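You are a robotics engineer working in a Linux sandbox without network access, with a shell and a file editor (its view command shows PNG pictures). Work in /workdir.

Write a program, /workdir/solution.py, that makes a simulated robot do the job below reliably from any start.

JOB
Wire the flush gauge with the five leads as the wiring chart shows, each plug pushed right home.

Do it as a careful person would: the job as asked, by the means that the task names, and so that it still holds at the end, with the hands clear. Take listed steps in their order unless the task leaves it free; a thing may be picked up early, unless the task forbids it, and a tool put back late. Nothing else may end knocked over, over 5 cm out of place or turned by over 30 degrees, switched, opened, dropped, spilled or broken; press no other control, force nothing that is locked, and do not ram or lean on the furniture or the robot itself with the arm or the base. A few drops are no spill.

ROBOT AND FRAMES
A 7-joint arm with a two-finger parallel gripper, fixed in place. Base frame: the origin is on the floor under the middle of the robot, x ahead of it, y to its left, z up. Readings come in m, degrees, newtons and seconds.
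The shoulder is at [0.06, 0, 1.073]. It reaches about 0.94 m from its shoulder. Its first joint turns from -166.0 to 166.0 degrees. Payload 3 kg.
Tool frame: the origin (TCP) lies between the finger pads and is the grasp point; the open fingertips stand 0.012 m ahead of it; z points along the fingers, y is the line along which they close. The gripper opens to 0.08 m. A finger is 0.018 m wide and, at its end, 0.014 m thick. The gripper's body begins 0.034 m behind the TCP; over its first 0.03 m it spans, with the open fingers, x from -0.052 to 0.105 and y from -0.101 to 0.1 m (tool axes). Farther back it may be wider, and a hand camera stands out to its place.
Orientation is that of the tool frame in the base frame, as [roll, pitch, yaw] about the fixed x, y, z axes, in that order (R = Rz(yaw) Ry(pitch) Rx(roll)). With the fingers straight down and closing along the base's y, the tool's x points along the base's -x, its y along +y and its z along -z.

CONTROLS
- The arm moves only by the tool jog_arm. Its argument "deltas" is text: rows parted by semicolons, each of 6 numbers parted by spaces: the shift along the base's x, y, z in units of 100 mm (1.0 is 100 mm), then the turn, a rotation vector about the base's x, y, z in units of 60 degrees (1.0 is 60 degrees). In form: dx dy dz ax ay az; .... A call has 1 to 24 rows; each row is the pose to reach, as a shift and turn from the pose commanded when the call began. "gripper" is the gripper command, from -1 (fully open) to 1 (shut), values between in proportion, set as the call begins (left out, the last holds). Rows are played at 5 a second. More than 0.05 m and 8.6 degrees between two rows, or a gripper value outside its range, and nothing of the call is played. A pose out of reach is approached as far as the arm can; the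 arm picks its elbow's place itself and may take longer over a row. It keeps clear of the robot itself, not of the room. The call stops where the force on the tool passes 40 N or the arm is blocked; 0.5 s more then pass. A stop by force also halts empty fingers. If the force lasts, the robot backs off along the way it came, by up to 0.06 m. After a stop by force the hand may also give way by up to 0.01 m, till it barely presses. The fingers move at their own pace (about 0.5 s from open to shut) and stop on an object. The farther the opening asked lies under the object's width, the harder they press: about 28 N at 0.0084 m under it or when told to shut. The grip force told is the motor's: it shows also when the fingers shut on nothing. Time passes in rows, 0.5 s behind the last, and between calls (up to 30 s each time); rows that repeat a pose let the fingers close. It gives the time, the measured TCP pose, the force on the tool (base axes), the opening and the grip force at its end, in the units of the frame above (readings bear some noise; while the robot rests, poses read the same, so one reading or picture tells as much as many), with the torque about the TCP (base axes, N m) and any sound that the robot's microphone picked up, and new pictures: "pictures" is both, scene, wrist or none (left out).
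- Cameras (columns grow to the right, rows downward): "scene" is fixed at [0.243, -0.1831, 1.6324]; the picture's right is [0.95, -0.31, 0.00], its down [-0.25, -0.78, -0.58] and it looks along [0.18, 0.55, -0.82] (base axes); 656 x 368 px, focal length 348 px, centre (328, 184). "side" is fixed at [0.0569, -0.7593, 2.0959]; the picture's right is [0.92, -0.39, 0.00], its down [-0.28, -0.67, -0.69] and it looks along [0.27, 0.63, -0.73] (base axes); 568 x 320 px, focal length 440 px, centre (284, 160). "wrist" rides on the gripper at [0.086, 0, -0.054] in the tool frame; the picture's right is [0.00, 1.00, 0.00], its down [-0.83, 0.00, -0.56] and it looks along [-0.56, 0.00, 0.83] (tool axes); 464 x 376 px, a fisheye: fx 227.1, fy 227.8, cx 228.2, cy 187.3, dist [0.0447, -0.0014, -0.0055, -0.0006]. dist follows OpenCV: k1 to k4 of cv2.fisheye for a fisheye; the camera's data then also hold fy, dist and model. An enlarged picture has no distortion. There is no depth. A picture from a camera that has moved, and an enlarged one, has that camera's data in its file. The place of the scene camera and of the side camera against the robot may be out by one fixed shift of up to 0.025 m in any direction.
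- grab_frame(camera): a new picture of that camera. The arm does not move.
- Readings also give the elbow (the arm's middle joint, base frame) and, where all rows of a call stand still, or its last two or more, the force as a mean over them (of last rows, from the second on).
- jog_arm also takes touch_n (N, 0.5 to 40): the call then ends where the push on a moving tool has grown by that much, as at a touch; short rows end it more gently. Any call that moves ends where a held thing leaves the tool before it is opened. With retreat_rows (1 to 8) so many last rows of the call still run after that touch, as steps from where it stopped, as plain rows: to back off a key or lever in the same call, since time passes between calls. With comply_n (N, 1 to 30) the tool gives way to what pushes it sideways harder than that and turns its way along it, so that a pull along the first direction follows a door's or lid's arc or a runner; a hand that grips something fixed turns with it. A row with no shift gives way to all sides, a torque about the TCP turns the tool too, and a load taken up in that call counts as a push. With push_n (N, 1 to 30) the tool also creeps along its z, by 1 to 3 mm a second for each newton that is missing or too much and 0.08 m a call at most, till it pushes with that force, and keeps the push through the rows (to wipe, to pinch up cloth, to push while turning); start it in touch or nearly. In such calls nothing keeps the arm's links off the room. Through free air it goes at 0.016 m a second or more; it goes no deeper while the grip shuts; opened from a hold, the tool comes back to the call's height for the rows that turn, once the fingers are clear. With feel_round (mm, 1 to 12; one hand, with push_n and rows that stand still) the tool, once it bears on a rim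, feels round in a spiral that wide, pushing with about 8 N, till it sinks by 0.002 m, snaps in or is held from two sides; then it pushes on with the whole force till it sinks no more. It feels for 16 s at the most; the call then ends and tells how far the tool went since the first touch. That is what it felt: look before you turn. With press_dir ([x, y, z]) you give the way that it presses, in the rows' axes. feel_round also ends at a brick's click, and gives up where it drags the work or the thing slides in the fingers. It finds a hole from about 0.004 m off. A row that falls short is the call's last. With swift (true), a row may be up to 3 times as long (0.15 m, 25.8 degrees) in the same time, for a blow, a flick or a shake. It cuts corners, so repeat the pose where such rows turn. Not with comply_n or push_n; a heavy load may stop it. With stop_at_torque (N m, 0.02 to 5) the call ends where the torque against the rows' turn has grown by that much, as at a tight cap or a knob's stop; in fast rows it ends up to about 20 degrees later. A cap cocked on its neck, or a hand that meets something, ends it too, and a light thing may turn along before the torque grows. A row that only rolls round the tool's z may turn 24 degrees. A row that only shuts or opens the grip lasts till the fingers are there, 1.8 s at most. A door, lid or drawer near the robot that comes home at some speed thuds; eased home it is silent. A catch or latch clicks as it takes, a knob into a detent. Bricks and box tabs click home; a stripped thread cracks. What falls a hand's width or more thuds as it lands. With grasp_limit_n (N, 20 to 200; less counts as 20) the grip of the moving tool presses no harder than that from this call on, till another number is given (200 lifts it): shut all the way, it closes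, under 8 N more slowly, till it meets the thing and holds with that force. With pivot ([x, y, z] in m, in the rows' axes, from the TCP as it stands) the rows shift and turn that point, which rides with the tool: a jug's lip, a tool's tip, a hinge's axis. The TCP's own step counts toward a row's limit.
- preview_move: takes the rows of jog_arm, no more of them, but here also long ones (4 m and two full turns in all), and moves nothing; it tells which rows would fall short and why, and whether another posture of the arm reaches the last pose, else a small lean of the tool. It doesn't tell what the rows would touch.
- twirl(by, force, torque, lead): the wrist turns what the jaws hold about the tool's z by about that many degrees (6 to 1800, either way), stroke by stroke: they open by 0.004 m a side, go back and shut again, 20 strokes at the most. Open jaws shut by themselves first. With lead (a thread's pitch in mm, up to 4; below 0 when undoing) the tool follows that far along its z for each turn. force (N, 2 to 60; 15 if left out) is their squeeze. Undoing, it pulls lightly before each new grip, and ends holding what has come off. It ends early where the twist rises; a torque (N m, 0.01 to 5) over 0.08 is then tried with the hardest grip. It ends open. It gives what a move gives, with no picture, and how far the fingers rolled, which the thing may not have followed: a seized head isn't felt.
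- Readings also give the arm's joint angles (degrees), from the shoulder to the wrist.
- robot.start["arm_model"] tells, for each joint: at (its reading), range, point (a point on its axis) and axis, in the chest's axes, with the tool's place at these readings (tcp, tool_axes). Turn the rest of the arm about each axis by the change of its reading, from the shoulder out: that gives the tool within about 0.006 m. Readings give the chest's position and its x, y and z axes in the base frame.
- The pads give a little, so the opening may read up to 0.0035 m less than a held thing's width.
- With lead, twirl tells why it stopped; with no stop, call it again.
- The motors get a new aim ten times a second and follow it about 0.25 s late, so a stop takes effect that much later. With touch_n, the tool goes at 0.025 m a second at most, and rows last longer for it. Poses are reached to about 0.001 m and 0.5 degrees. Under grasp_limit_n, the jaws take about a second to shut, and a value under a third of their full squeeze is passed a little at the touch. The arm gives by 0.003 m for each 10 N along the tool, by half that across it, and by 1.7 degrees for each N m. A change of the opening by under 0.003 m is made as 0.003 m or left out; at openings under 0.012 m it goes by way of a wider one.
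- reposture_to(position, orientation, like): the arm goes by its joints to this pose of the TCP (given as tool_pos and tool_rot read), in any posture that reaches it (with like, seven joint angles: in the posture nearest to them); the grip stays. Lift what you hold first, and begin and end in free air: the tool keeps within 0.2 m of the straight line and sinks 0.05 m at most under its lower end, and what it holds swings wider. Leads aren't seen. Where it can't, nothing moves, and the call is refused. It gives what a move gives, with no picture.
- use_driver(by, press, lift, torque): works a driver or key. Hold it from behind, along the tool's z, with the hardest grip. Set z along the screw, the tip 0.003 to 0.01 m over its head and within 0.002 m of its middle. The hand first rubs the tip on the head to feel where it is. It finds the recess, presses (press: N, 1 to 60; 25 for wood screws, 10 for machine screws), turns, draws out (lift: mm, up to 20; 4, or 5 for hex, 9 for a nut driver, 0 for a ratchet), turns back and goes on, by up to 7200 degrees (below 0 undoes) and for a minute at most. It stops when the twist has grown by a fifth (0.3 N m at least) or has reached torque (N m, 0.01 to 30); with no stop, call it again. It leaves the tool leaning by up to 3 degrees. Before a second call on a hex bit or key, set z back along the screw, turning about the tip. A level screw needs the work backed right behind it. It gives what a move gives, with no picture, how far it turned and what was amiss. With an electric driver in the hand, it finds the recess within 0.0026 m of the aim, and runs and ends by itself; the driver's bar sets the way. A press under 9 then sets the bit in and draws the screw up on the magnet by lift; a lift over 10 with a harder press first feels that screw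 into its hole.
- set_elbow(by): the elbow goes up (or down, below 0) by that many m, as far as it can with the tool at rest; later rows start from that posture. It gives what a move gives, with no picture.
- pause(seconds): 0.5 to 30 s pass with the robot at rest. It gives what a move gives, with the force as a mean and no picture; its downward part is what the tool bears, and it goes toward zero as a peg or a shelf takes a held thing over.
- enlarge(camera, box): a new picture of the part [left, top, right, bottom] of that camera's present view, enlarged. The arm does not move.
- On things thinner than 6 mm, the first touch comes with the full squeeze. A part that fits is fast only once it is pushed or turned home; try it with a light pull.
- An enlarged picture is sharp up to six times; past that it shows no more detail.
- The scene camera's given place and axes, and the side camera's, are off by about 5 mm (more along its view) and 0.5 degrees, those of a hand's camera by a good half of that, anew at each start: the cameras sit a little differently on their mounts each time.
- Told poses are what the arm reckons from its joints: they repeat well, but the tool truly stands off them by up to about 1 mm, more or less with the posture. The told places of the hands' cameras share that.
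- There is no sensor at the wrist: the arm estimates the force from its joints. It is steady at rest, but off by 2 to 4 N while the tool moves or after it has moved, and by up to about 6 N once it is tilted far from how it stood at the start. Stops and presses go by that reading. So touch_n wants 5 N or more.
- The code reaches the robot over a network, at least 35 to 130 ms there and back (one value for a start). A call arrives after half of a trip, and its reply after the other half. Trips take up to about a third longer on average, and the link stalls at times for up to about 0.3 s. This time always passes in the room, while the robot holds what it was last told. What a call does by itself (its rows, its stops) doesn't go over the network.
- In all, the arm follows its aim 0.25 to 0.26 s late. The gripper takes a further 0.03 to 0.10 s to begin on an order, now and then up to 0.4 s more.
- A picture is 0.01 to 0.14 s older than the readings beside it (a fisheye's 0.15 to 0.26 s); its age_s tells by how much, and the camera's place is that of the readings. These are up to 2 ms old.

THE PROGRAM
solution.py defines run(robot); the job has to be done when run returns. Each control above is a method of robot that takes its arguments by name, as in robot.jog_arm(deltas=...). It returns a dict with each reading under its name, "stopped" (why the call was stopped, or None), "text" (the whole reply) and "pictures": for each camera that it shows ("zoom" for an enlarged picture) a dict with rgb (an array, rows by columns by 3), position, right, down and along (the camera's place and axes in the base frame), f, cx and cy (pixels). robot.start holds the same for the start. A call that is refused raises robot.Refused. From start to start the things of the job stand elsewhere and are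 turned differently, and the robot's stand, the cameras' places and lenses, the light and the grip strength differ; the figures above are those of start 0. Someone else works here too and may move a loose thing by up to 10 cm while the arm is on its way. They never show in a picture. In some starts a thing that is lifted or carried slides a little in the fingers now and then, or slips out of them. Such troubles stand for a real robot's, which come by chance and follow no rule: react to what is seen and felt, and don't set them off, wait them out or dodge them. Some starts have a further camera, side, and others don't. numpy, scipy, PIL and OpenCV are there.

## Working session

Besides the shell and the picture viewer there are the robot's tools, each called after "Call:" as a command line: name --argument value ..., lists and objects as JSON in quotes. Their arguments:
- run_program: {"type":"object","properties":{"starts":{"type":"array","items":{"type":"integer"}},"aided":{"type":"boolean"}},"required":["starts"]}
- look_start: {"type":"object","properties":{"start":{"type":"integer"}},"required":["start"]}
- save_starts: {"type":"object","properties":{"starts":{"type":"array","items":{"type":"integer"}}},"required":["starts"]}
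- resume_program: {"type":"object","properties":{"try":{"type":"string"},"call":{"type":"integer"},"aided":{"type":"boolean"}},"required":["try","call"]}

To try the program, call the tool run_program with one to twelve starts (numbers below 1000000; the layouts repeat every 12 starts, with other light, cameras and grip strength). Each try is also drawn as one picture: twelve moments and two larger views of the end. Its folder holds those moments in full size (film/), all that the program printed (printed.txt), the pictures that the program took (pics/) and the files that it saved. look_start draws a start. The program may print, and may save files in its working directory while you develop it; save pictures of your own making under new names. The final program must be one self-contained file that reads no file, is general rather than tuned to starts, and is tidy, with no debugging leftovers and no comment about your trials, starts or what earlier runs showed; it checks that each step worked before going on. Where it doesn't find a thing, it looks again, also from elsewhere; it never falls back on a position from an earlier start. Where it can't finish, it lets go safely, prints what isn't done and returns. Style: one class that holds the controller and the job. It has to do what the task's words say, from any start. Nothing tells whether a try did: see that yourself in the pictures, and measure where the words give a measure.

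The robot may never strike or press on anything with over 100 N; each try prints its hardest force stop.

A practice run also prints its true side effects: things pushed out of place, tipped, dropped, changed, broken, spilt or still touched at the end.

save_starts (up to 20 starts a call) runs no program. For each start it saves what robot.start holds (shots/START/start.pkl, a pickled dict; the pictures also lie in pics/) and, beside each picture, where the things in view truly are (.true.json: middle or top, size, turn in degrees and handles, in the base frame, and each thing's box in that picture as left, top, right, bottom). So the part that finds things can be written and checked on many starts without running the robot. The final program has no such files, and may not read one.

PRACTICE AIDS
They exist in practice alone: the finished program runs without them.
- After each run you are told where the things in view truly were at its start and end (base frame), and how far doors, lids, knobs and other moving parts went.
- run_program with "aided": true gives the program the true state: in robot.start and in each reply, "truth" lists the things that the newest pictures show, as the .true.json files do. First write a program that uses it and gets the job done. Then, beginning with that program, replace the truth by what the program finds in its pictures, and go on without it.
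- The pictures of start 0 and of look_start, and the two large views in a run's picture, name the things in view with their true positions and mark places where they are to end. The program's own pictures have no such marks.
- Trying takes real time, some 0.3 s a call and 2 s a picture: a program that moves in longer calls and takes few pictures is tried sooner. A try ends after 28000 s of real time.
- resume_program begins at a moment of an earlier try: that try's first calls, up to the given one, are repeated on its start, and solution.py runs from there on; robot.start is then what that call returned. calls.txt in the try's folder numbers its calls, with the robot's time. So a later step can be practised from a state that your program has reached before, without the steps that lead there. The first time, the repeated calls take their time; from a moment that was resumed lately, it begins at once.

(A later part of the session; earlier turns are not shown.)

View /workdir/v/a.png

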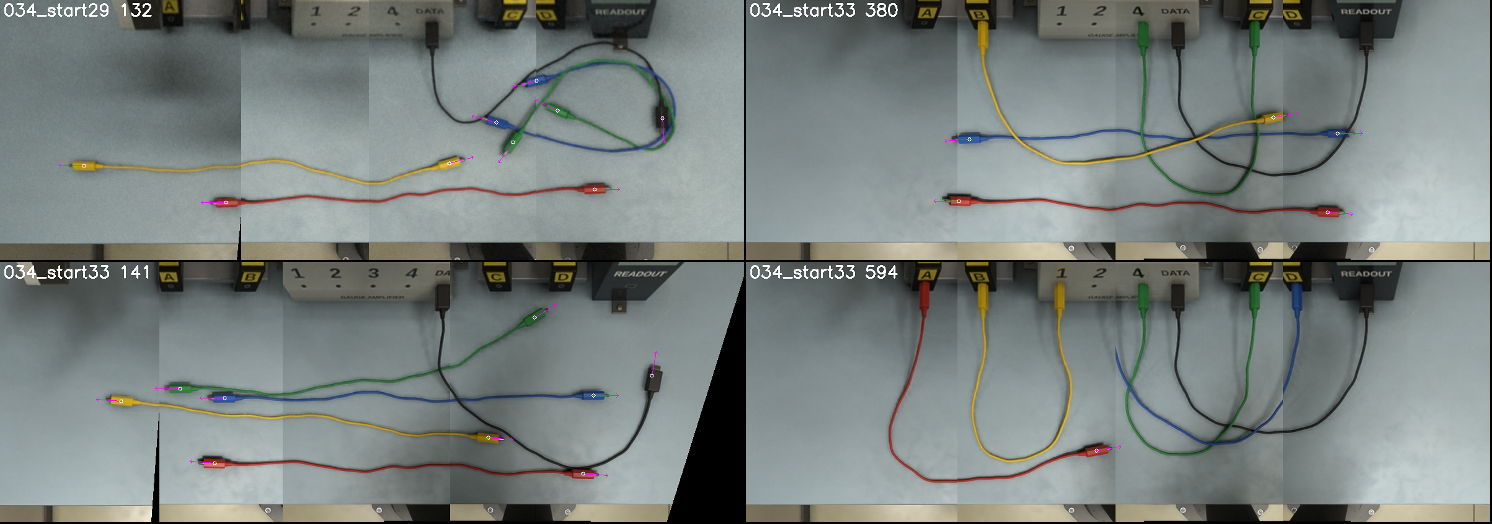

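```bash
cd /workdir; ls; wc -l src/*.py; cat src/00_head.py src/10_motion.py
```

```text
ba.pkl
ba.py
base.py
cam.py
coarse.py
data.py
dev_rec.py
dv.py
ed.py
exp.py
exp2.py
grid.py
lg.py
lgs.sh
mk.sh
mk_s2.py
mk_sights.py
mkres.py
mkset.py
mont.py
old
pics
replay.py
runs
s2.pkl
set16.pkl
shots
showtruth.py
sights.pkl
sock.py
solution.py
src
start0
t_b.py
t_blk.py
t_c20.py
t_chart.py
t_chart0.py
t_dim.py
t_edge.py
t_edge2.py
t_edge3.py
t_edge4.py
t_gl.py
t_i2.py
t_ins.py
t_lay.py
t_m.py
t_ov.py
t_ov2.py
t_over.py
t_plan.py
t_prof.py
t_q.py
t_s.py
t_s2.py
t_scan.py
t_slide.py
t_v.py
v
x_hoist.py
x_ins.py
x_lay.py
  328 src/00_head.py
  156 src/10_motion.py
   94 src/20_gauge.py
   72 src/25_chart.py
  120 src/30_bench.py
  265 src/40_plan.py
  278 src/50_job.py
   14 src/60_run.py
 1327 total
"""Wires the flush gauge as its wiring chart shows.

The hand camera surveys the gauge, reads the chart and maps the leads. One lead after the other is then lifted by a plug
until it hangs free, and laid on top of the others with its far plug in a clear place, so that no cords wind round each
other. Each plug is pushed home until it snaps. A lead whose plugs cannot be taken as they lie is first moved by its cord.

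A pose is (position, heading, lean, roll): the fingers point down, lean along the heading and roll about it.
"""
import functools
import itertools
import operator
from types import SimpleNamespace

import cv2
import numpy as np
from scipy import ndimage, signal
from scipy.optimize import least_squares, linear_sum_assignment
from scipy.spatial.transform import Rotation

UP = np.array([0.0, 0.0, 1.0])
FIRST = operator.itemgetter(0)

# The hand camera's nominal place and axes (right, down, along) in the tool frame.
CAMERA_PLACE = np.array([0.086, 0.0, -0.054])
CAMERA_AXES = np.array([[0.0, 1.0, 0.0], [-0.82696, 0.0, -0.56227], [-0.56227, 0.0, 0.82696]])

# The arm's lengths, how near and far from the shoulder it gets, and how far the hand bends back from the forearm.
UPPER_ARM, FOREARM, WRIST_OFFSET, HAND_LENGTH = 0.327, 0.393, 0.088, 0.207
NEAREST_FLANGE, FARTHEST_WRIST, BACK_BEND = 0.31, 0.71, 23.0

# Boxes are (low corner, high corner). These are the hand's, behind its fingers, in the tool frame.
HAND_BOXES = [((-0.021, -0.102, -0.085), (0.021, 0.102, -0.034)), ((-0.027, -0.102, -0.11), (0.027, 0.102, -0.085)),
              ((-0.052, -0.017, -0.086), (-0.02, 0.017, -0.045)), ((0.02, -0.019, -0.09), (0.056, 0.019, -0.05)),
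              ((0.056, -0.014, -0.09), (0.098, 0.014, -0.05)), ((0.098, -0.014, -0.095), (0.122, 0.014, -0.068)),
              ((-0.055, -0.055, -0.16), (0.055, 0.055, -0.11))]

# The gauge's frame is (depth behind the sockets' faces, left of the amplifier's middle, height over the bench).
SOCKETS = {0.32: 'probe', 0.21: 'probe', 0.10: 'channel', 0.05: 'channel', 0.0: 'channel', -0.05: 'channel',
           -0.10: 'data', -0.21: 'probe', -0.30: 'probe', -0.40: 'readout'}
PROBES = [left for left, kind in SOCKETS.items() if kind == 'probe']
SOCKET_HEIGHT = 0.045
GAUGE_BOXES = [((0.0, -0.13, 0.0), (0.135, 0.13, 0.095)), ((0.0, -0.444, 0.0), (0.1, -0.356, 0.145)),
               ((-0.023, -0.412, 0.0), (0.0, -0.388, 0.006)), ((0.018, -0.35, 0.0), (0.1, 0.37, 0.007)),
               ((0.105, -0.37, 0.0), (0.3, 0.39, 0.13)),
               *[((0.0, left - 0.016, 0.0), (0.105, left + 0.016, 0.078)) for left in PROBES]]
# The labels of the round sockets: rise over the socket, half the side of the field, heights of a character.
LABELS = {'probe': (0.021, 0.0105, (0.009, 0.020)), 'channel': (0.029, 0.015, (0.012, 0.027))}
CHART_DEPTH, CHART_HEIGHT, CHART_LEAN = 0.30, 0.22, np.radians(18.0)
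BENCH_LEVEL, BENCH_DEPTH = 0.74, 0.335
CLEAR_HEIGHT = 0.22

# The map of the bench: the depth and left of its first cell, its rows and columns, and the size of a cell.
MAP_CORNER, MAP_SHAPE, MAP_STEP = np.array([0.12, 0.7]), (521, 1401), 0.001
# In so many of its rows the cords of the plugs that are in arch over the bench.
ARCH_ROWS = 260

# A plug's body as half its length, width and height. The black plug is flat, and may stand on its edge.
ROUND, FLAT, ON_EDGE = (0.0165, 0.0072, 0.0072), (0.0165, 0.0093, 0.0066), (0.0165, 0.0066, 0.0093)
PIN, RELIEF, BEVEL = 0.010, 0.013, 0.0007
CORD_WIDTH = 0.004
# A lead held by a plug: how far the other plug's tip hangs below the fingers and behind them, and how high it is lifted.
HANG, HANG_BACK, LIFT = 0.585, 0.064, 0.645

# The leads' colours as log(R/G), log(B/G) against the bench.
CHROMA = {'red': (1.1, -0.15), 'yellow': (0.22, -1.15), 'green': (-0.7, -0.6), 'blue': (-0.38, 0.52)}
COLOURS = (*CHROMA, 'black')


def changed(record, **fields):
    return SimpleNamespace(**{**vars(record), **fields})


def unit(vector):
    return vector / (np.linalg.norm(vector, axis=-1, keepdims=True) + 1e-12)


def ahead(heading):
    """The level direction of a heading in degrees."""
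    angle = np.radians(heading)
    return np.stack([np.cos(angle), np.sin(angle), 0.0 * angle], -1)


def bearing(vector):
    """The heading of a direction."""
    return np.degrees(np.arctan2(vector[..., 1], vector[..., 0]))


def wrap(angle):
    return (angle + 180.0) % 360.0 - 180.0


def askew(heading, other):
    """The smaller angle between two lines."""
    return abs(wrap(2.0 * (heading - other))) / 2.0


@functools.lru_cache(4096)
def attitude(heading, lean, roll):
    """The tool's axes at a pose, as columns; the camera is behind the fingers."""
    return Rotation.from_euler('ZXY', [heading, roll, -lean], degrees=True).as_matrix() @ np.diag([-1.0, 1.0, -1.0])


def raised(pose, rise):
    return pose[0] + rise * UP, *pose[1:]


def blend(start, end, shares):
    """The poses at some shares of the way from one pose to another."""
    return [(start[0] + (end[0] - start[0]) * share, *(start[1:] + np.subtract(end[1:], start[1:]) * share)) for share in shares]


def between(start, end, step):
    """Evenly spaced poses from behind start up to end, no more than a step apart."""
    count = max(np.linalg.norm(end[0] - start[0]) / step, np.linalg.norm(np.subtract(end[1:], start[1:])) / 7.5)
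    return blend(start, end, np.linspace(0.0, 1.0, int(count) + 2)[1:])


def viewpoint(point, distance, *angles):
    """The pose from which the hand camera looks straight at a point."""
    return point - attitude(*angles) @ (CAMERA_AXES[2] * distance + CAMERA_PLACE), *angles


def finger_boxes(inner, outer):
    """The fingers in the tool frame, with their pads anywhere between two openings."""
    return [((-half, min(sides), back), (half, max(sides), front))
            for half, thickness, back, front in ((0.009, 0.014, -0.009, 0.012), (0.0105, 0.026, -0.037, -0.009))
            for sides in np.outer((1, -1), (inner / 2, outer / 2 + thickness))]


@functools.cache
def hand_points(opening):
    """Points on the hand and on the room that its fingers sweep, in the tool frame."""
    points = []
    for boxes, spacing in ((finger_boxes(0.0, opening), 0.005), (HAND_BOXES, 0.012)):
        for low, high in np.array(boxes):
            lines = [np.linspace(a, b, int((b - a) / spacing) + 2) for a, b in zip(low, high)]
            grid = np.stack(np.meshgrid(*lines), -1).reshape(-1, 3)
            points.append(grid[(grid == high)[:, 2] | ((grid == low) | (grid == high))[:, :2].all(1)])
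    return np.concatenate(points)


def rays_meet(origin, points, boxes, margin):
    """Which of the rays from an origin through points meet one of the boxes."""
    inverse = np.moveaxis(1.0 / (points - origin + 1e-12), -1, 0).copy()
    met = np.zeros(points.shape[:-1], bool)
    for low, high in np.array(boxes):
        first, second = (inverse * (corner - origin)[:, None, None] for corner in (low - margin, high + margin))
        met |= np.minimum(first, second).max(0).clip(0.0) < np.maximum(first, second).min(0)
    return met


def project(view, points):
    """Pixel indices (column, row) of points in a view."""
    local = (np.asarray(points) - view.origin) @ view.axes.T
    if view.dist is None:
        scale = 1.0 / np.maximum(local[..., 2], 1e-6)
    else:
        radius = np.hypot(local[..., 0], local[..., 1]) + 1e-12
        angle = np.minimum(np.arctan2(radius, local[..., 2]), 1.5)
        scale = angle * np.polyval(np.r_[view.dist[::-1], 1.0], angle ** 2) / radius
    return local[..., :2] * scale[..., None] * view.focal + view.centre


def sample(image, pixels):
    """Image values at a table of sub-pixel places; NaN outside the image."""
    return cv2.remap(image, pixels.astype(np.float32), None, cv2.INTER_LINEAR, borderValue=(np.nan,) * 4)


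def plane_grid(centre, right, down, half_width, half_height, step):
    """A raster of points on a plane, rows by columns by 3."""
    columns, rows = (np.arange(-round(h / step), round(h / step) + 1) * step for h in (half_width, half_height))
    return centre + columns[None, :, None] * right + rows[:, None, None] * down


def rectify(view, grid):
    return sample(view.rgb, project(view, grid))


def morph(mask, operation, size):
    return cv2.morphologyEx(mask.astype(np.uint8), operation, cv2.getStructuringElement(cv2.MORPH_ELLIPSE, (size, size))) > 0


def blobs(mask, least):
    """The connected parts of a mask that have at least so many pixels, largest first."""
    count, labels, stats, _ = cv2.connectedComponentsWithStats(mask.astype(np.uint8))
    order = sorted(range(1, count), key=lambda k: -stats[k, cv2.CC_STAT_AREA])
    return [labels == k for k in order if stats[k, cv2.CC_STAT_AREA] >= least]


def distances(mask):
    """How far each cell of the map is from a mask."""
    return cv2.distanceTransform((~mask).astype(np.uint8), cv2.DIST_L2, 5) * MAP_STEP


def cells(points):
    """The rows and columns on the map of points in the gauge's frame."""
    index = ((MAP_CORNER - points[..., :2]) / MAP_STEP).round().clip(0, np.array(MAP_SHAPE) - 1).astype(int)
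    return index[..., 0], index[..., 1]


def chroma(rgb, reference):
    """Log colour ratios and log brightness against a reference colour."""
    ratio = np.log((rgb + 4.0) / (reference + 4.0))
    return ratio[..., ::2] - ratio[..., 1:2], ratio.max(-1)


def likeness(tint, colour):
    """How much of a lead's colour there is in each pixel: about 1 on the lead, 0 on grey or other colours."""
    target = np.array(CHROMA[colour])
    along, across = tint @ target / (target @ target), tint @ [-target[1], target[0]] / (target @ target)
    return np.nan_to_num(along - 1.5 * np.maximum(abs(across) - 0.35 * along, 0.0))


def likenesses(rgb, background):
    """The likeness of each pixel to each of the five leads."""
    tint, brightness = chroma(rgb, background)
    grey = np.clip(2.5 - 5.0 * np.linalg.norm(tint - (0.1, -0.1), axis=-1), 0.0, 1.0)
    return {**{colour: likeness(tint, colour) for colour in CHROMA}, 'black': grey * (1.0 - np.exp(brightness))}


def character(grey, heights, rank):
    """The dark mark of a fitting height that ranks first, cut out and normalised; None if there is none."""
    ink = 1.0 - np.nan_to_num(grey / np.nanpercentile(grey, 80), nan=1.0)
    _, _, stats, middles = cv2.connectedComponentsWithStats((ink > 0.5 * np.percentile(ink, 98)).astype(np.uint8))
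    marks = [k for k, (_, y, width, height, _) in enumerate(stats) if k and heights[0] < height < heights[1]
             and 0.3 * height < width < 1.3 * height and y > 0 and y + height < len(grey)]
    if not marks:
        return None
    x, y, width, height, _ = stats[min(marks, key=lambda k: rank(middles[k]))]
    cut = cv2.resize(ink[y:y + height, x:x + width].astype(np.float32), (16, 20), interpolation=cv2.INTER_AREA)
    cut = cv2.GaussianBlur(cut, (0, 0), 0.8).ravel()
    return unit(cut - cut.mean())


def shapes_of(colour):
    """The ways in which a lead's plug may lie, the usual one first."""
    return (FLAT, ON_EDGE) if colour == 'black' else (ROUND,)


def new_plug(colour, middle, heading):
    return SimpleNamespace(colour=colour, shape=shapes_of(colour)[0], middle=middle, heading=heading, pitch=0.0)


def centre_line(mask):
    """Cells in the middle of a single, fairly straight cord on the map, and the cord's angles there."""
    offsets = np.arange(-20.0, 21.0)
    bell = np.exp(-(offsets / 11.0) ** 2)
    mass, down, right, *squares = (cv2.sepFilter2D(mask.astype(np.float32), -1, bell * offsets ** j, bell * offsets ** i)[mask]
                                   for i, j in ((0, 0), (1, 0), (0, 1), (2, 0), (1, 1), (0, 2)))
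    spread = (squares[0] - squares[2] + 2j * squares[1]) / mass
    thickness = ((squares[0] + squares[2]) / mass - abs(spread)) / 2
    good = (np.hypot(down, right) < 0.8 * mass) & (thickness < 4.5) & (abs(spread) > 40.0)
    return np.argwhere(mask)[good], np.degrees(np.angle(spread[good])) / 2


def plug_axes(heading, pitch):
    """The axes of a plug, or of several, as columns: along the pin, to its left, up."""
    return Rotation.from_euler('ZY', np.stack([heading, -pitch], -1), degrees=True).as_matrix()


@functools.cache
def plug_templates(shape):
    """A plug on the map, turned in steps of 5 degrees: body and cord count for it, their border against it."""
    forward, left = np.mgrid[42:-43:-1, 42:-43:-1] * MAP_STEP
    x, y, _ = ahead(np.arange(0.0, 360.0, 5.0)).T[..., None, None]
    along, across = forward * x + left * y, abs(left * x - forward * y)
    outside = np.maximum(abs(along) - shape[0] - 0.001, across - shape[1])
    tail = (along < 0.0) & (along > -0.04) & (across < np.interp(-along, (shape[0], 0.03), (0.0045, 0.0025)))
    inside = (outside < 0.0) | tail
    return ((inside - 0.5 * ((outside < 0.004) & ~inside)) / inside.sum((1, 2), keepdims=True)).astype(np.float32)


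def match_plug(mask, blob, shape):
    """How well a plug covers a blob on the map at best, on which cell, and at which angle."""
    row, column = (int(index.mean()) for index in np.nonzero(blob))
    patch = np.pad(mask, 60)[None, row:row + 121, column:column + 121].astype(np.float32)
    scores = signal.fftconvolve(patch, plug_templates(shape)[:, ::-1, ::-1], 'valid', axes=(1, 2))
    turn, down, right = np.unravel_index(scores.argmax(), scores.shape)
    return scores.max(), tuple(np.clip((row + down - 18, column + right - 18), 0, np.array(mask.shape) - 1)), 5.0 * turn


def outline(plug, view):
    """Points on the outline of a plug's body and strain relief in a view, in the plug's axes, and its normals there."""
    circle = ahead(np.arange(0.0, 360.0, 15.0))[:, ::-1]
    ring = np.sign(circle) * abs(circle) ** (1.0 if plug.shape == ROUND else 0.2)
    end, bevel, relief = np.outer((plug.shape[0], BEVEL, RELIEF), (1.0, 0.0, 0.0))
    half = np.r_[ring * plug.shape + end - bevel, ring * np.subtract(plug.shape, BEVEL) + end]
    parts = np.r_[half, -half], np.r_[circle * 0.0044 - end, circle * 0.003 - end - relief]
    pixels = [project(view, plug.middle + part @ plug_axes(plug.heading, plug.pitch).T).astype(np.float32) for part in parts]
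    hulls = [cv2.convexHull(part, returnPoints=False)[:, 0] for part in pixels]
    points, normals = [], []
    for own, other in ((0, 1), (1, 0)):
        loop = np.r_[hulls[own], hulls[own][0]]
        sides = np.diff(pixels[own][loop], axis=0)
        lengths = np.r_[0.0, np.linalg.norm(sides, axis=1).cumsum()]
        for place in np.interp(np.arange(0.0, lengths[-1], 6.0), lengths, np.arange(len(loop))):
            side, share = int(place), place % 1.0
            pixel = pixels[own][loop[side]] + share * sides[side]
            if cv2.pointPolygonTest(pixels[other][hulls[other]], pixel.tolist(), False) < 0:
                points.append((1.0 - share, share) @ parts[own][loop[side:side + 2]])
                normals.append(unit(sides[side])[::-1] * (1.0, -1.0))
    return np.array(points).reshape(-1, 3), np.array(normals).reshape(-1, 2)


def fit_plug(plug, view, along=0.0, left=0.0, up=0.0, turn=0.0, pitch=0.0):
    """The plug whose outline best meets the edges in a view, within so many mm and degrees of a guess."""
    down, right = np.gradient(cv2.GaussianBlur(np.log(view.rgb + 6.0), (0, 0), 1.2), axis=(0, 1))
    edges = np.stack([(right * right).sum(2), (right * down).sum(2), (down * down).sum(2)], -1)
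    strength = np.sqrt(edges[..., :1] + edges[..., 2:])
    edges /= strength * (strength + 0.03) + 1e-9
    for scale, count, blur in ((1.0, 17, 3.0), (0.3, 9, 1.5), (0.1, 7, 0.5)):
        points, normals = outline(plug, view)
        if not len(points):
            return changed(plug, score=0.0)
        x, y = normals.T
        lines = [np.linspace(-span, span, count if span else 1) * scale for span in (along, left, up, turn, pitch)]
        steps = np.array(list(itertools.product(*lines)))
        middles = plug.middle + 0.001 * steps[:, :3] @ plug_axes(plug.heading, 0.0).T
        turns = plug_axes(plug.heading + steps[:, 3], plug.pitch + steps[:, 4])
        pixels = project(view, middles[:, None] + points @ turns.transpose(0, 2, 1))
        met = np.nan_to_num(sample(cv2.GaussianBlur(edges, (0, 0), blur), pixels))
        scores = (met * np.c_[x * x - y * y / 2, 3.0 * x * y, y * y - x * x / 2]).sum(2).mean(1)
        best = scores.argmax()
        plug = changed(plug, middle=middles[best], heading=plug.heading + steps[best, 3], pitch=plug.pitch + steps[best, 4],
                       score=scores[best])
    return plug


class GaugeWirer:
    """The controller and the job. A step that does not work raises RuntimeError."""

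    def __init__(self, robot):
        self.robot = robot
        self.shoulder = np.add(robot.start['chest position'], robot.start['arm_model']['point'][1])
        self.reply = self.position = self.axes = self.width = None
        self.heading = self.lean = self.roll = 0.0
        self.camera_error = np.zeros(6)
        self.origin = self.facing = self.frame = None
        self.wiring, self.plugged, self.cords = {}, {}, {}
        self.loose, self.suspects = [], {}
        self.tried, self.landings = ({colour: [] for colour in COLOURS} for _ in range(2))
        self.in_doubt = self.snapped = False
        self.note(robot.start)
        self.lens = self.look()

    # ------------------------------------------------------------------ moving

    def note(self, reply):
        """Takes over the readings of a reply. A plug that pops out puts all plugs in doubt."""
        self.reply, self.position, self.width = reply, np.array(reply['tool_pos'], float), reply['gripper_width']
        self.axes = Rotation.from_euler('xyz', reply['tool_rot'], degrees=True).as_matrix()
        heading, self.roll, pitch = Rotation.from_matrix(self.axes * (-1.0, 1.0, -1.0)).as_euler('ZXY', degrees=True)
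        self.heading, self.lean = self.heading + wrap(heading - self.heading), -pitch
        sounds = reply.get('heard') or ''
        self.snapped |= 'snap' in sounds
        self.in_doubt |= 'pop' in sounds

    def pose(self):
        return self.position, self.heading, self.lean, self.roll

    def rows(self, poses):
        """Poses as rows from the present pose."""
        rows = []
        for position, *angles in poses:
            turn = Rotation.from_matrix(attitude(*angles) @ self.axes.T).as_rotvec(degrees=True)
            rows.append(' '.join('%.5f' % value for value in np.r_[(position - self.position) * 10.0, turn / 60.0]))
        return '; '.join(rows)

    def follow(self, poses, **options):
        """Goes through poses; tells whether it got to the last without being stopped."""
        poses = [pose for leg in zip([self.pose()] + poses, poses + poses[-1:]) for pose in between(*leg, 0.046)]
        while poses:
            self.note(self.robot.jog_arm(deltas=self.rows(poses[:24]), pictures='none', **options))
            if self.reply['stopped'] or 'out of reach' in self.reply['text']:
                return False
            poses = poses[23:] if len(poses) > 24 else []
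        return True

    def move(self, pose, step=0.035, **options):
        """Goes straight to a pose; tells whether it got there."""
        return self.follow(between(self.pose(), pose, step), **options)

    def move_by(self, shift, step=0.035, **options):
        return self.move((self.position + shift, *self.pose()[1:]), step, **options)

    def nudge(self, shift, count=3, **options):
        """Holds a shift from the commanded pose for some rows."""
        rows = ['%.5f %.5f %.5f 0 0 0' % tuple(shift * 10.0)] * count
        self.note(self.robot.jog_arm(deltas='; '.join(rows), pictures='none', **options))

    def grip(self, opening):
        """Sets the fingers' opening; 0 shuts them with the full squeeze."""
        self.nudge(0.0 * UP, gripper=1.0 - opening / 0.04)

    def settle(self, seconds=1.2):
        self.note(self.robot.pause(seconds=seconds))

    def rise(self, height):
        """Raises the hand to at least a height over the bench."""
        short = self.place(0.0, 0.0, height)[2] - self.position[2]
        return short < 0.005 or self.move_by(short * UP, 0.03)

    def fly(self, pose):
        """Takes the empty hand to a pose high over the bench, with the elbow up; tells whether it got there."""
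        self.rise(CLEAR_HEIGHT)
        azimuth = float(bearing(self.flange(pose)))
        orientation = Rotation.from_matrix(attitude(*pose[1:])).as_euler('xyz', degrees=True)
        try:
            reply = self.robot.reposture_to(position=pose[0].tolist(), orientation=orientation.tolist(),
                                            like=[azimuth, 0.0, 0.0, 130.0, 0.0, 50.0, azimuth - float(pose[1])])
        except self.robot.Refused:
            return False
        self.heading = pose[1]
        self.note(reply)
        return np.linalg.norm(self.position - pose[0]) < 0.01

    def flange(self, pose):
        """The flange's place from the shoulder at a pose."""
        return pose[0] - HAND_LENGTH * attitude(*pose[1:])[:, 2] - self.shoulder

    def wrist(self, pose):
        """The wrist's place from the shoulder at a pose."""
        flange, along = self.flange(pose), attitude(*pose[1:])[:, 2]
        return flange - WRIST_OFFSET * unit(flange - (flange @ along) * along)

    def unwound(self, position, heading):
        """A heading within the turn that the wrist can make at a place, and how far it is from that turn's ends."""
        middle = bearing(position - self.shoulder) + 45.0
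        return middle + wrap(heading - middle), 180.0 - abs(wrap(heading - middle))

    def strain(self, pose):
        """0 where the arm holds a pose at ease, 1 at its limits."""
        flange, wrist, along = self.flange(pose), self.wrist(pose), attitude(*pose[1:])[:, 2]
        reach, radius = np.linalg.norm(wrist), np.linalg.norm(flange[:2])
        slope = np.arcsin(wrist[2] / reach) - np.arccos(min((FOREARM ** 2 + reach ** 2 - UPPER_ARM ** 2) / (2.0 * FOREARM * reach), 1.0))
        bend = np.degrees(np.arctan2(along[2], along[:2] @ flange[:2] / radius) - slope)
        margins = ((FARTHEST_WRIST - reach) / 0.05, (radius - NEAREST_FLANGE) / 0.05, wrap(BACK_BEND - bend) / 8.0,
                   0.2 + self.unwound(*pose[:2])[1] / 50.0)
        return max(1.0 - min(margins), 0.0)

    def within_reach(self, pose):
        """A pose moved out from the robot's column, or along the bench toward it, as far as the arm needs."""
        flange = self.flange(pose) * (1.0, 1.0, 0.0)
        position = pose[0] + max(NEAREST_FLANGE - np.linalg.norm(flange), 0.0) * unit(flange)
        nearest = self.place(-BENCH_DEPTH / 2, self.in_gauge(self.shoulder)[1], self.in_gauge(position)[2])
        for share in np.arange(0.0, 1.0, 0.005):
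            moved = position + share * (nearest - position), *pose[1:]
            if np.linalg.norm(self.wrist(moved)) < FARTHEST_WRIST - 0.01:
                break
        return moved

    # ------------------------------------------------------------------ looking

    @staticmethod
    def mounted(view, error):
        """A view with the camera's place and axes that follow from the tool's pose and the mounting error."""
        return changed(view, origin=view.tool_position + view.tool_axes @ (CAMERA_PLACE + error[:3]),
                       axes=CAMERA_AXES @ Rotation.from_rotvec(error[3:]).as_matrix().T @ view.tool_axes.T)

    def as_view(self, picture):
        left, _, right = np.linalg.svd(np.array([picture['right'], picture['down'], picture['along']], float))
        tool_axes = (left @ right).T @ CAMERA_AXES
        fisheye = picture.get('model') == 'fisheye'
        view = SimpleNamespace(
            rgb=picture['rgb'].astype(np.float32), opening=self.width, tool_axes=tool_axes,
            tool_position=np.array(picture['position'], float) - tool_axes @ CAMERA_PLACE,
            focal=np.array([picture['f'], picture['fy'] if fisheye else picture['f']]),
            centre=np.array([picture['cx'], picture['cy']]) - 0.5,
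            dist=np.array(picture['dist'], float) if fisheye else None)
        return self.mounted(view, self.camera_error)

    def look(self):
        """A whole picture from the hand camera."""
        return self.as_view(self.robot.grab_frame(camera='wrist')['pictures']['wrist'])

    def zoom(self, point, radius):
        """An enlarged picture of what lies within a radius of a point."""
        view = self.mounted(changed(self.lens, tool_position=self.position, tool_axes=self.axes), self.camera_error)
        size = np.array(view.rgb.shape[1::-1])
        half = np.clip(view.focal[0] * np.arctan2(radius, np.linalg.norm(point - view.origin)), 38.0, size.min() / 2 - 1.0)
        middle = np.clip(project(view, point), half, size - half)
        box = np.r_[middle - half, middle + half].round().astype(int).tolist()
        return self.as_view(self.robot.enlarge(camera='wrist', box=box)['pictures']['zoom'])
```

```bash
cd /workdir; cat src/50_job.py src/60_run.py
```

```text
    # ------------------------------------------------------------------ handling

    def sweep(self, poses, **options):
        """Takes what is held through poses, each as near as the arm gets; tells whether it got to the last."""
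        return self.follow([self.within_reach(pose) for pose in poses], **options)

    def carry(self, goal, lowest, **options):
        """Takes what is held up, across and down to a pose, no higher than it takes to clear the gauge."""
        heights = self.heights()
        for height in np.arange(lowest, CLEAR_HEIGHT, 0.02):
            start, end = (raised(pose, max(height - self.in_gauge(pose[0])[2], 0.0)) for pose in (self.pose(), goal))
            across = [self.within_reach(pose) for pose in between(start, end, 0.025)]
            if all(self.fits(raised(pose, -0.012), self.width + 0.01, heights) for pose in across):
                break
        way = between(self.pose(), start, 0.015) + [start] + across + [end] + between(end, goal, 0.015)
        if not self.follow(way, **options):
            raise RuntimeError('what was held did not get to its place')

    def hoist(self, colour, grasp):
        """Lifts a lead slowly until it hangs free over the middle of the bench, where nothing that it brings along can fall off.

        Where it catches it is let down a little and lifted once more.
        """
        depth, left, _ = self.in_gauge(self.position)
        angles = self.heading, max(self.lean, 14.0), 0.0
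        top = self.place(-0.16, left, LIFT), *angles
        self.move_by(0.025 * UP, 0.01)
        for force in (6.0, min(6.0 + 1.5 * len(self.tried[colour]), 15.0)):
            clear = raised(self.pose(), 0.02)
            bend = self.place(np.clip(depth, -0.16, -0.08), left, max(self.in_gauge(clear[0])[2], 0.25)), *angles
            way = [clear] + between(clear, bend, 0.03) + between(bend, top, 0.035)
            free = self.sweep(way, touch_n=force if self.plugged else 15.0)
            self.keep_hold(grasp)
            if free:
                return
            self.in_doubt = True
            self.move_by(-np.clip(self.in_gauge(self.position)[2] - 0.1, 0.0, 0.06) * UP, 0.015)
        raise RuntimeError('the %s lead is caught' % colour)

    def glide(self, goal):
        """Takes a hanging lead to a pose in legs that start and stop gently, so that it hardly swings."""
        start, phases = self.pose(), np.linspace(0.0, 1.0, 24)[1:]
        legs = 1 + int(max(np.linalg.norm(goal[0] - start[0]) / 0.3, abs(goal[1] - start[1]) / 80.0))
        eased = phases - np.sin(2.0 * np.pi * phases) / (2.0 * np.pi)
        return all(self.sweep(blend(start, goal, (leg + eased) / legs)) for leg in range(legs))

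    def draw_out(self, colour, grasp):
        """Lifts a lead clear of the others and lays it along the bench on top of them, its far plug first."""
        landing = self.landing(colour, grasp.socket)[1]
        self.landings[colour].append(landing.middle)
        self.hoist(colour, grasp)
        line = self.lay_line(landing)
        arc = [pose for leg in zip(line[1:], line[2:]) for pose in between(*leg, 0.012)]
        if not (self.glide(line[0]) and self.sweep(between(*line[:2], 0.004) + line[1:2] * 5) and self.sweep(arc)):
            raise RuntimeError('the %s lead was stopped on its way' % colour)
        self.keep_hold(grasp)

    def lower(self, pose):
        """Comes straight down to a pose. Where it meets something it stops and lets off the pressure."""
        free = all(self.move(raised(pose, rise), step, touch_n=7.0) for rise, step in ((0.008, 0.005), (0.0, 0.002)))
        low = self.position[2]
        if not free or low > pose[0][2] + 0.0006:
            for _ in range(8):
                self.nudge(0.0006 * UP, 1)
                if self.position[2] > low + 0.0003:
                    break

    def let_go(self, room=0.009, back=0.0):
        """Opens the fingers by some room, draws them back from the gauge and raises the hand."""
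        self.grip(min(self.width + room, 0.08))
        if back > 0.0:
            self.move_by(-back * self.frame[0], 0.004)
        self.move_by(0.05 * UP, 0.012)

    def approach(self, pose, rise, **options):
        """Brings the empty hand from above to some height over a pose; tells whether the arm can make that pose."""
        if not self.fly(raised(pose, CLEAR_HEIGHT - self.in_gauge(pose[0])[2])):
            return False
        way = self.robot.preview_move(deltas=self.rows(between(self.pose(), pose, 0.03)))
        return 'would fall short' not in way['text'] and self.move(raised(pose, rise), **options)

    def hover(self, grasp):
        """Brings the open hand over a grasp."""
        if not self.approach(grasp.pose, 0.05, gripper=1.0 - grasp.opening / 0.04):
            raise RuntimeError('the arm cannot make the grasp')

    def aim(self, plug, grasp):
        """Looks at a loose plug from its side and from over its grasp; returns both as they are now."""
        side = self.side_view(plug)
        self.hover(grasp)
        seen = self.sight(plug, side)
        if seen.score < 0.5:
            if sum(np.linalg.norm(position - grasp.pose[0]) < 0.012 for position in self.tried[plug.colour]) < 2:
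                raise RuntimeError('the %s plug is no longer where it was' % plug.colour)
            seen = plug
        seen = changed(seen, shape=plug.shape)
        self.loose = [seen if other is plug else other for other in self.loose]
        grasps = [(cost + 0.02 * abs(other.pose[2] - grasp.pose[2]), other)
                  for cost, other in self.plug_grasps(seen, self.surroundings(seen), grasp.socket)]
        if not grasps:
            self.tried[plug.colour] += [grasp.pose[0]] * 2
            raise RuntimeError('the %s plug cannot be taken as it lies' % plug.colour)
        best = min(grasps, key=FIRST)[1]
        return seen, changed(best, pose=(best.pose[0], self.heading + wrap(best.pose[1] - self.heading), *best.pose[2:]))

    def take(self, grasp, feel=0.0):
        """Comes down to a grasp, or a little farther to feel for the bench, and shuts the fingers."""
        self.move(raised(grasp.pose, 0.05))
        self.lower(raised(grasp.pose, -feel))
        if self.position[2] - grasp.pose[0][2] > 0.005:
            raise RuntimeError('something is in the way of the fingers')
        self.grip(0.0)

    def holds(self, width):
        """Tells whether the fingers press on something of a width."""
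        return self.reply['gripper_force'] > 10.0 and -0.0025 < self.width - width < 0.001

    def keep_hold(self, grasp):
        if not self.holds(grasp.width):
            raise RuntimeError('the fingers do not hold what they should')

    def lay(self, colour):
        """Lays what is held in a clear place, coming from behind so that its cord trails."""
        pose = self.resting_pose(colour)
        self.carry(self.within_reach((pose[0] + 0.07 * (UP - ahead(pose[1])), *pose[1:])), 0.06)
        self.move(raised(pose, 0.012), 0.006, touch_n=7.0)
        self.lower(pose)
        self.let_go(0.025)

    def tip_over(self, colour):
        """Rolls a flat plug that is held on its edge past its balance and lets it down on its face, to each side in turn."""
        pose = raised(self.resting_pose(colour), 0.04)
        self.carry(pose, 0.15)
        heights, side = self.heights(self.loose), (-1) ** len(self.tried[colour])
        for roll in (40.0 * side, -40.0 * side, 20.0 * side):
            if self.strain((*pose[:3], roll)) < 0.9 and self.fits((*pose[:3], roll), 0.04, heights):
                self.move((*pose[:3], roll), touch_n=7.0)
                break
        self.grip(0.04)
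        self.move(raised(pose, 0.05), 0.01)

    def push(self, force):
        """Pushes the held plug on; returns how far it went."""
        start = self.position
        self.move_by(0.012 * self.frame[0], 0.001, touch_n=force)
        return (self.position - start) @ self.frame[0]

    def insert(self, home, grasp, heights):
        """Pushes the held plug to a pose; tells whether it snapped home.

        A pin that meets the rim feels for the hole. One that jams is rocked, first the way that its height suggests.
        """
        self.snapped = False
        self.move((home[0] - PIN / 2 * self.frame[0], *home[1:]), 0.0015, touch_n=8.0)
        begun = self.snapped or (home[0] - self.position) @ self.frame[0] < PIN - 0.0014 and self.push(20.0) > 0.001
        if not begun and not self.snapped:
            self.nudge(0.0 * UP, 5, push_n=20.0, feel_round=5.0, press_dir=self.frame[0].tolist())
        mouth = self.place(0.0, grasp.socket, SOCKET_HEIGHT)
        lever = (self.position - mouth) @ self.axes
        for rock in np.copysign(5.0, self.position[2] - home[0][2] - 0.0005) * np.array([1, 2, 3, -1, -2, 0]):
            angles = home[1], home[2] + rock, home[3]
            pose = mouth + attitude(*angles) @ lever, *angles
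            if not self.snapped and self.fits(pose, grasp.width, heights):
                self.move(pose, 0.002)
                self.push(22.0 if rock else 26.0)
                lever = (self.position - mouth) @ self.axes
        return self.snapped

    def pull_out(self, grasp):
        """Draws the held plug straight back out of its socket."""
        doubt = self.in_doubt
        self.move_by(-0.028 * self.frame[0], 0.002)
        self.in_doubt = True
        self.keep_hold(grasp)
        self.in_doubt = doubt
        del self.plugged[grasp.socket]

    def plug_in(self, plug, grasp, taken):
        """Carries a plug that was taken at a pose to its socket and pushes it home. A first plug draws its lead out."""
        self.keep_hold(grasp)
        left = grasp.socket
        if len(self.free_sockets(plug.colour)) == 2:
            self.draw_out(plug.colour, grasp)
        before, home = (self.lined_up(plug, taken, left, gap, grasp.roll) for gap in (PIN + 0.018, 0.0))
        self.carry(raised(before, 0.015), 0.105)
        self.move(before, 0.01)
        self.keep_hold(grasp)
        middle, heights = self.place(-plug.shape[0], left, SOCKET_HEIGHT), self.heights()
        self.plugged[left] = changed(new_plug(plug.colour, middle, self.facing), grasp=changed(grasp, pose=home))
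        if not self.insert(home, grasp, heights):
            self.pull_out(grasp)
            raise RuntimeError('the %s plug did not go home' % plug.colour)
        self.tried[plug.colour] = []
        self.let_go(back=(self.position - home[0]) @ self.frame[0] + 0.002)

    def put_away(self, colour):
        """Ends a step that failed: what is still carried is laid on the bench, if need be from another posture."""
        if self.width > 0.002 and self.reply['gripper_force'] > 10.0 and self.in_gauge(self.position)[2] > 0.03:
            for _ in range(2):
                try:
                    return self.lay(colour)
                except RuntimeError:
                    self.fly((self.place(-0.16, 0.8 * self.in_gauge(self.position)[1], CLEAR_HEIGHT), self.facing, 0.0, 0.0))
            self.lower(self.grasp_at(self.position, self.heading, self.lean, 0.0, 0.0, 0.002).pose)
        return self.let_go(0.02)

    # ------------------------------------------------------------------ the steps

    def connect(self, plug, grasp):
        """Takes a loose plug and plugs it in. A flat plug that stands on its edge is only tipped over."""
        plug, grasp = self.aim(plug, grasp)
        self.take(grasp)
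        if plug.shape == FLAT and self.holds(2.0 * ON_EDGE[1]):
            self.tip_over(plug.colour)
        else:
            self.plug_in(plug, grasp, self.pose())

    def take_cord(self, grasp):
        self.hover(grasp)
        self.take(grasp, 0.0015)
        self.keep_hold(grasp)

    def drag(self, plug, grasp):
        """Takes a cord behind its plug and draws it low over the bench, so that the plug slides to where it can be taken."""
        goal = self.drag_goal(plug, grasp.pose)
        self.take_cord(grasp)
        self.move_by(0.02 * UP, 0.005)
        self.in_doubt |= not self.move(raised(goal, 0.02), 0.005, touch_n=7.0 if self.plugged else 15.0)
        self.move_by(-0.008 * UP, 0.004, touch_n=10.0)
        self.let_go(0.025)

    def fetch(self, plug, grasp):
        """Takes a lead by its cord, lifts it clear and lays it out where its plugs can be taken."""
        self.take_cord(grasp)
        self.draw_out(plug.colour, grasp)
        self.lay(plug.colour)

    def replug(self, plug, grasp):
        """Feels for a plug in its socket, draws it out and plugs it in anew: to lay its lead out again, or to get it home."""
        shift = -self.suspects.get(grasp.socket, 0.0) * self.frame[0]
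        self.hover(grasp)
        self.take(changed(grasp, pose=(grasp.pose[0] + shift, *grasp.pose[1:])))
        self.suspects.pop(grasp.socket, None)
        if not self.holds(grasp.width):
            del self.plugged[grasp.socket]
            raise RuntimeError('the %s plug has come out' % plug.colour)
        taken = self.pose()
        self.pull_out(grasp)
        self.plug_in(changed(plug, middle=plug.middle + shift), grasp, taken)

    # ------------------------------------------------------------------ the job

    def step(self, method, plug, grasp):
        """Does a step; tells whether it went well."""
        self.tried[plug.colour].append(grasp.pose[0])
        try:
            method(plug, grasp)
        except RuntimeError as trouble:
            print('Trying again:', trouble)
            self.put_away(plug.colour)
            return False
        self.in_doubt |= len(self.plugged) == len(SOCKETS) and method == self.connect
        return True

    def work(self):
        self.find_gauge()
        self.wiring = self.read_chart(self.read_labels(self.survey_gauge()))
        misses = 0
        for _ in range(60):
            self.scan((0.0, 0.14, -0.14)[misses % 3])
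            if len(self.plugged) == len(SOCKETS) and not self.in_doubt and not self.suspects:
                return
            choice = self.choice()
            misses = 0 if choice and self.step(*choice) else misses + 1
            if misses > 12:
                break
        raise RuntimeError('too many steps failed')

    def run(self):
        try:
            self.work()
        except (RuntimeError, self.robot.Refused) as trouble:
            print('Stopped:', trouble)
            self.let_go()
        for colour in COLOURS:
            count = sum(plug.colour == colour and left not in self.suspects for left, plug in self.plugged.items())
            if count < 2:
                print('Not done: the %s lead has %d of its 2 plugs in.' % (colour, count))


def run(robot):
    GaugeWirer(robot).run()
```

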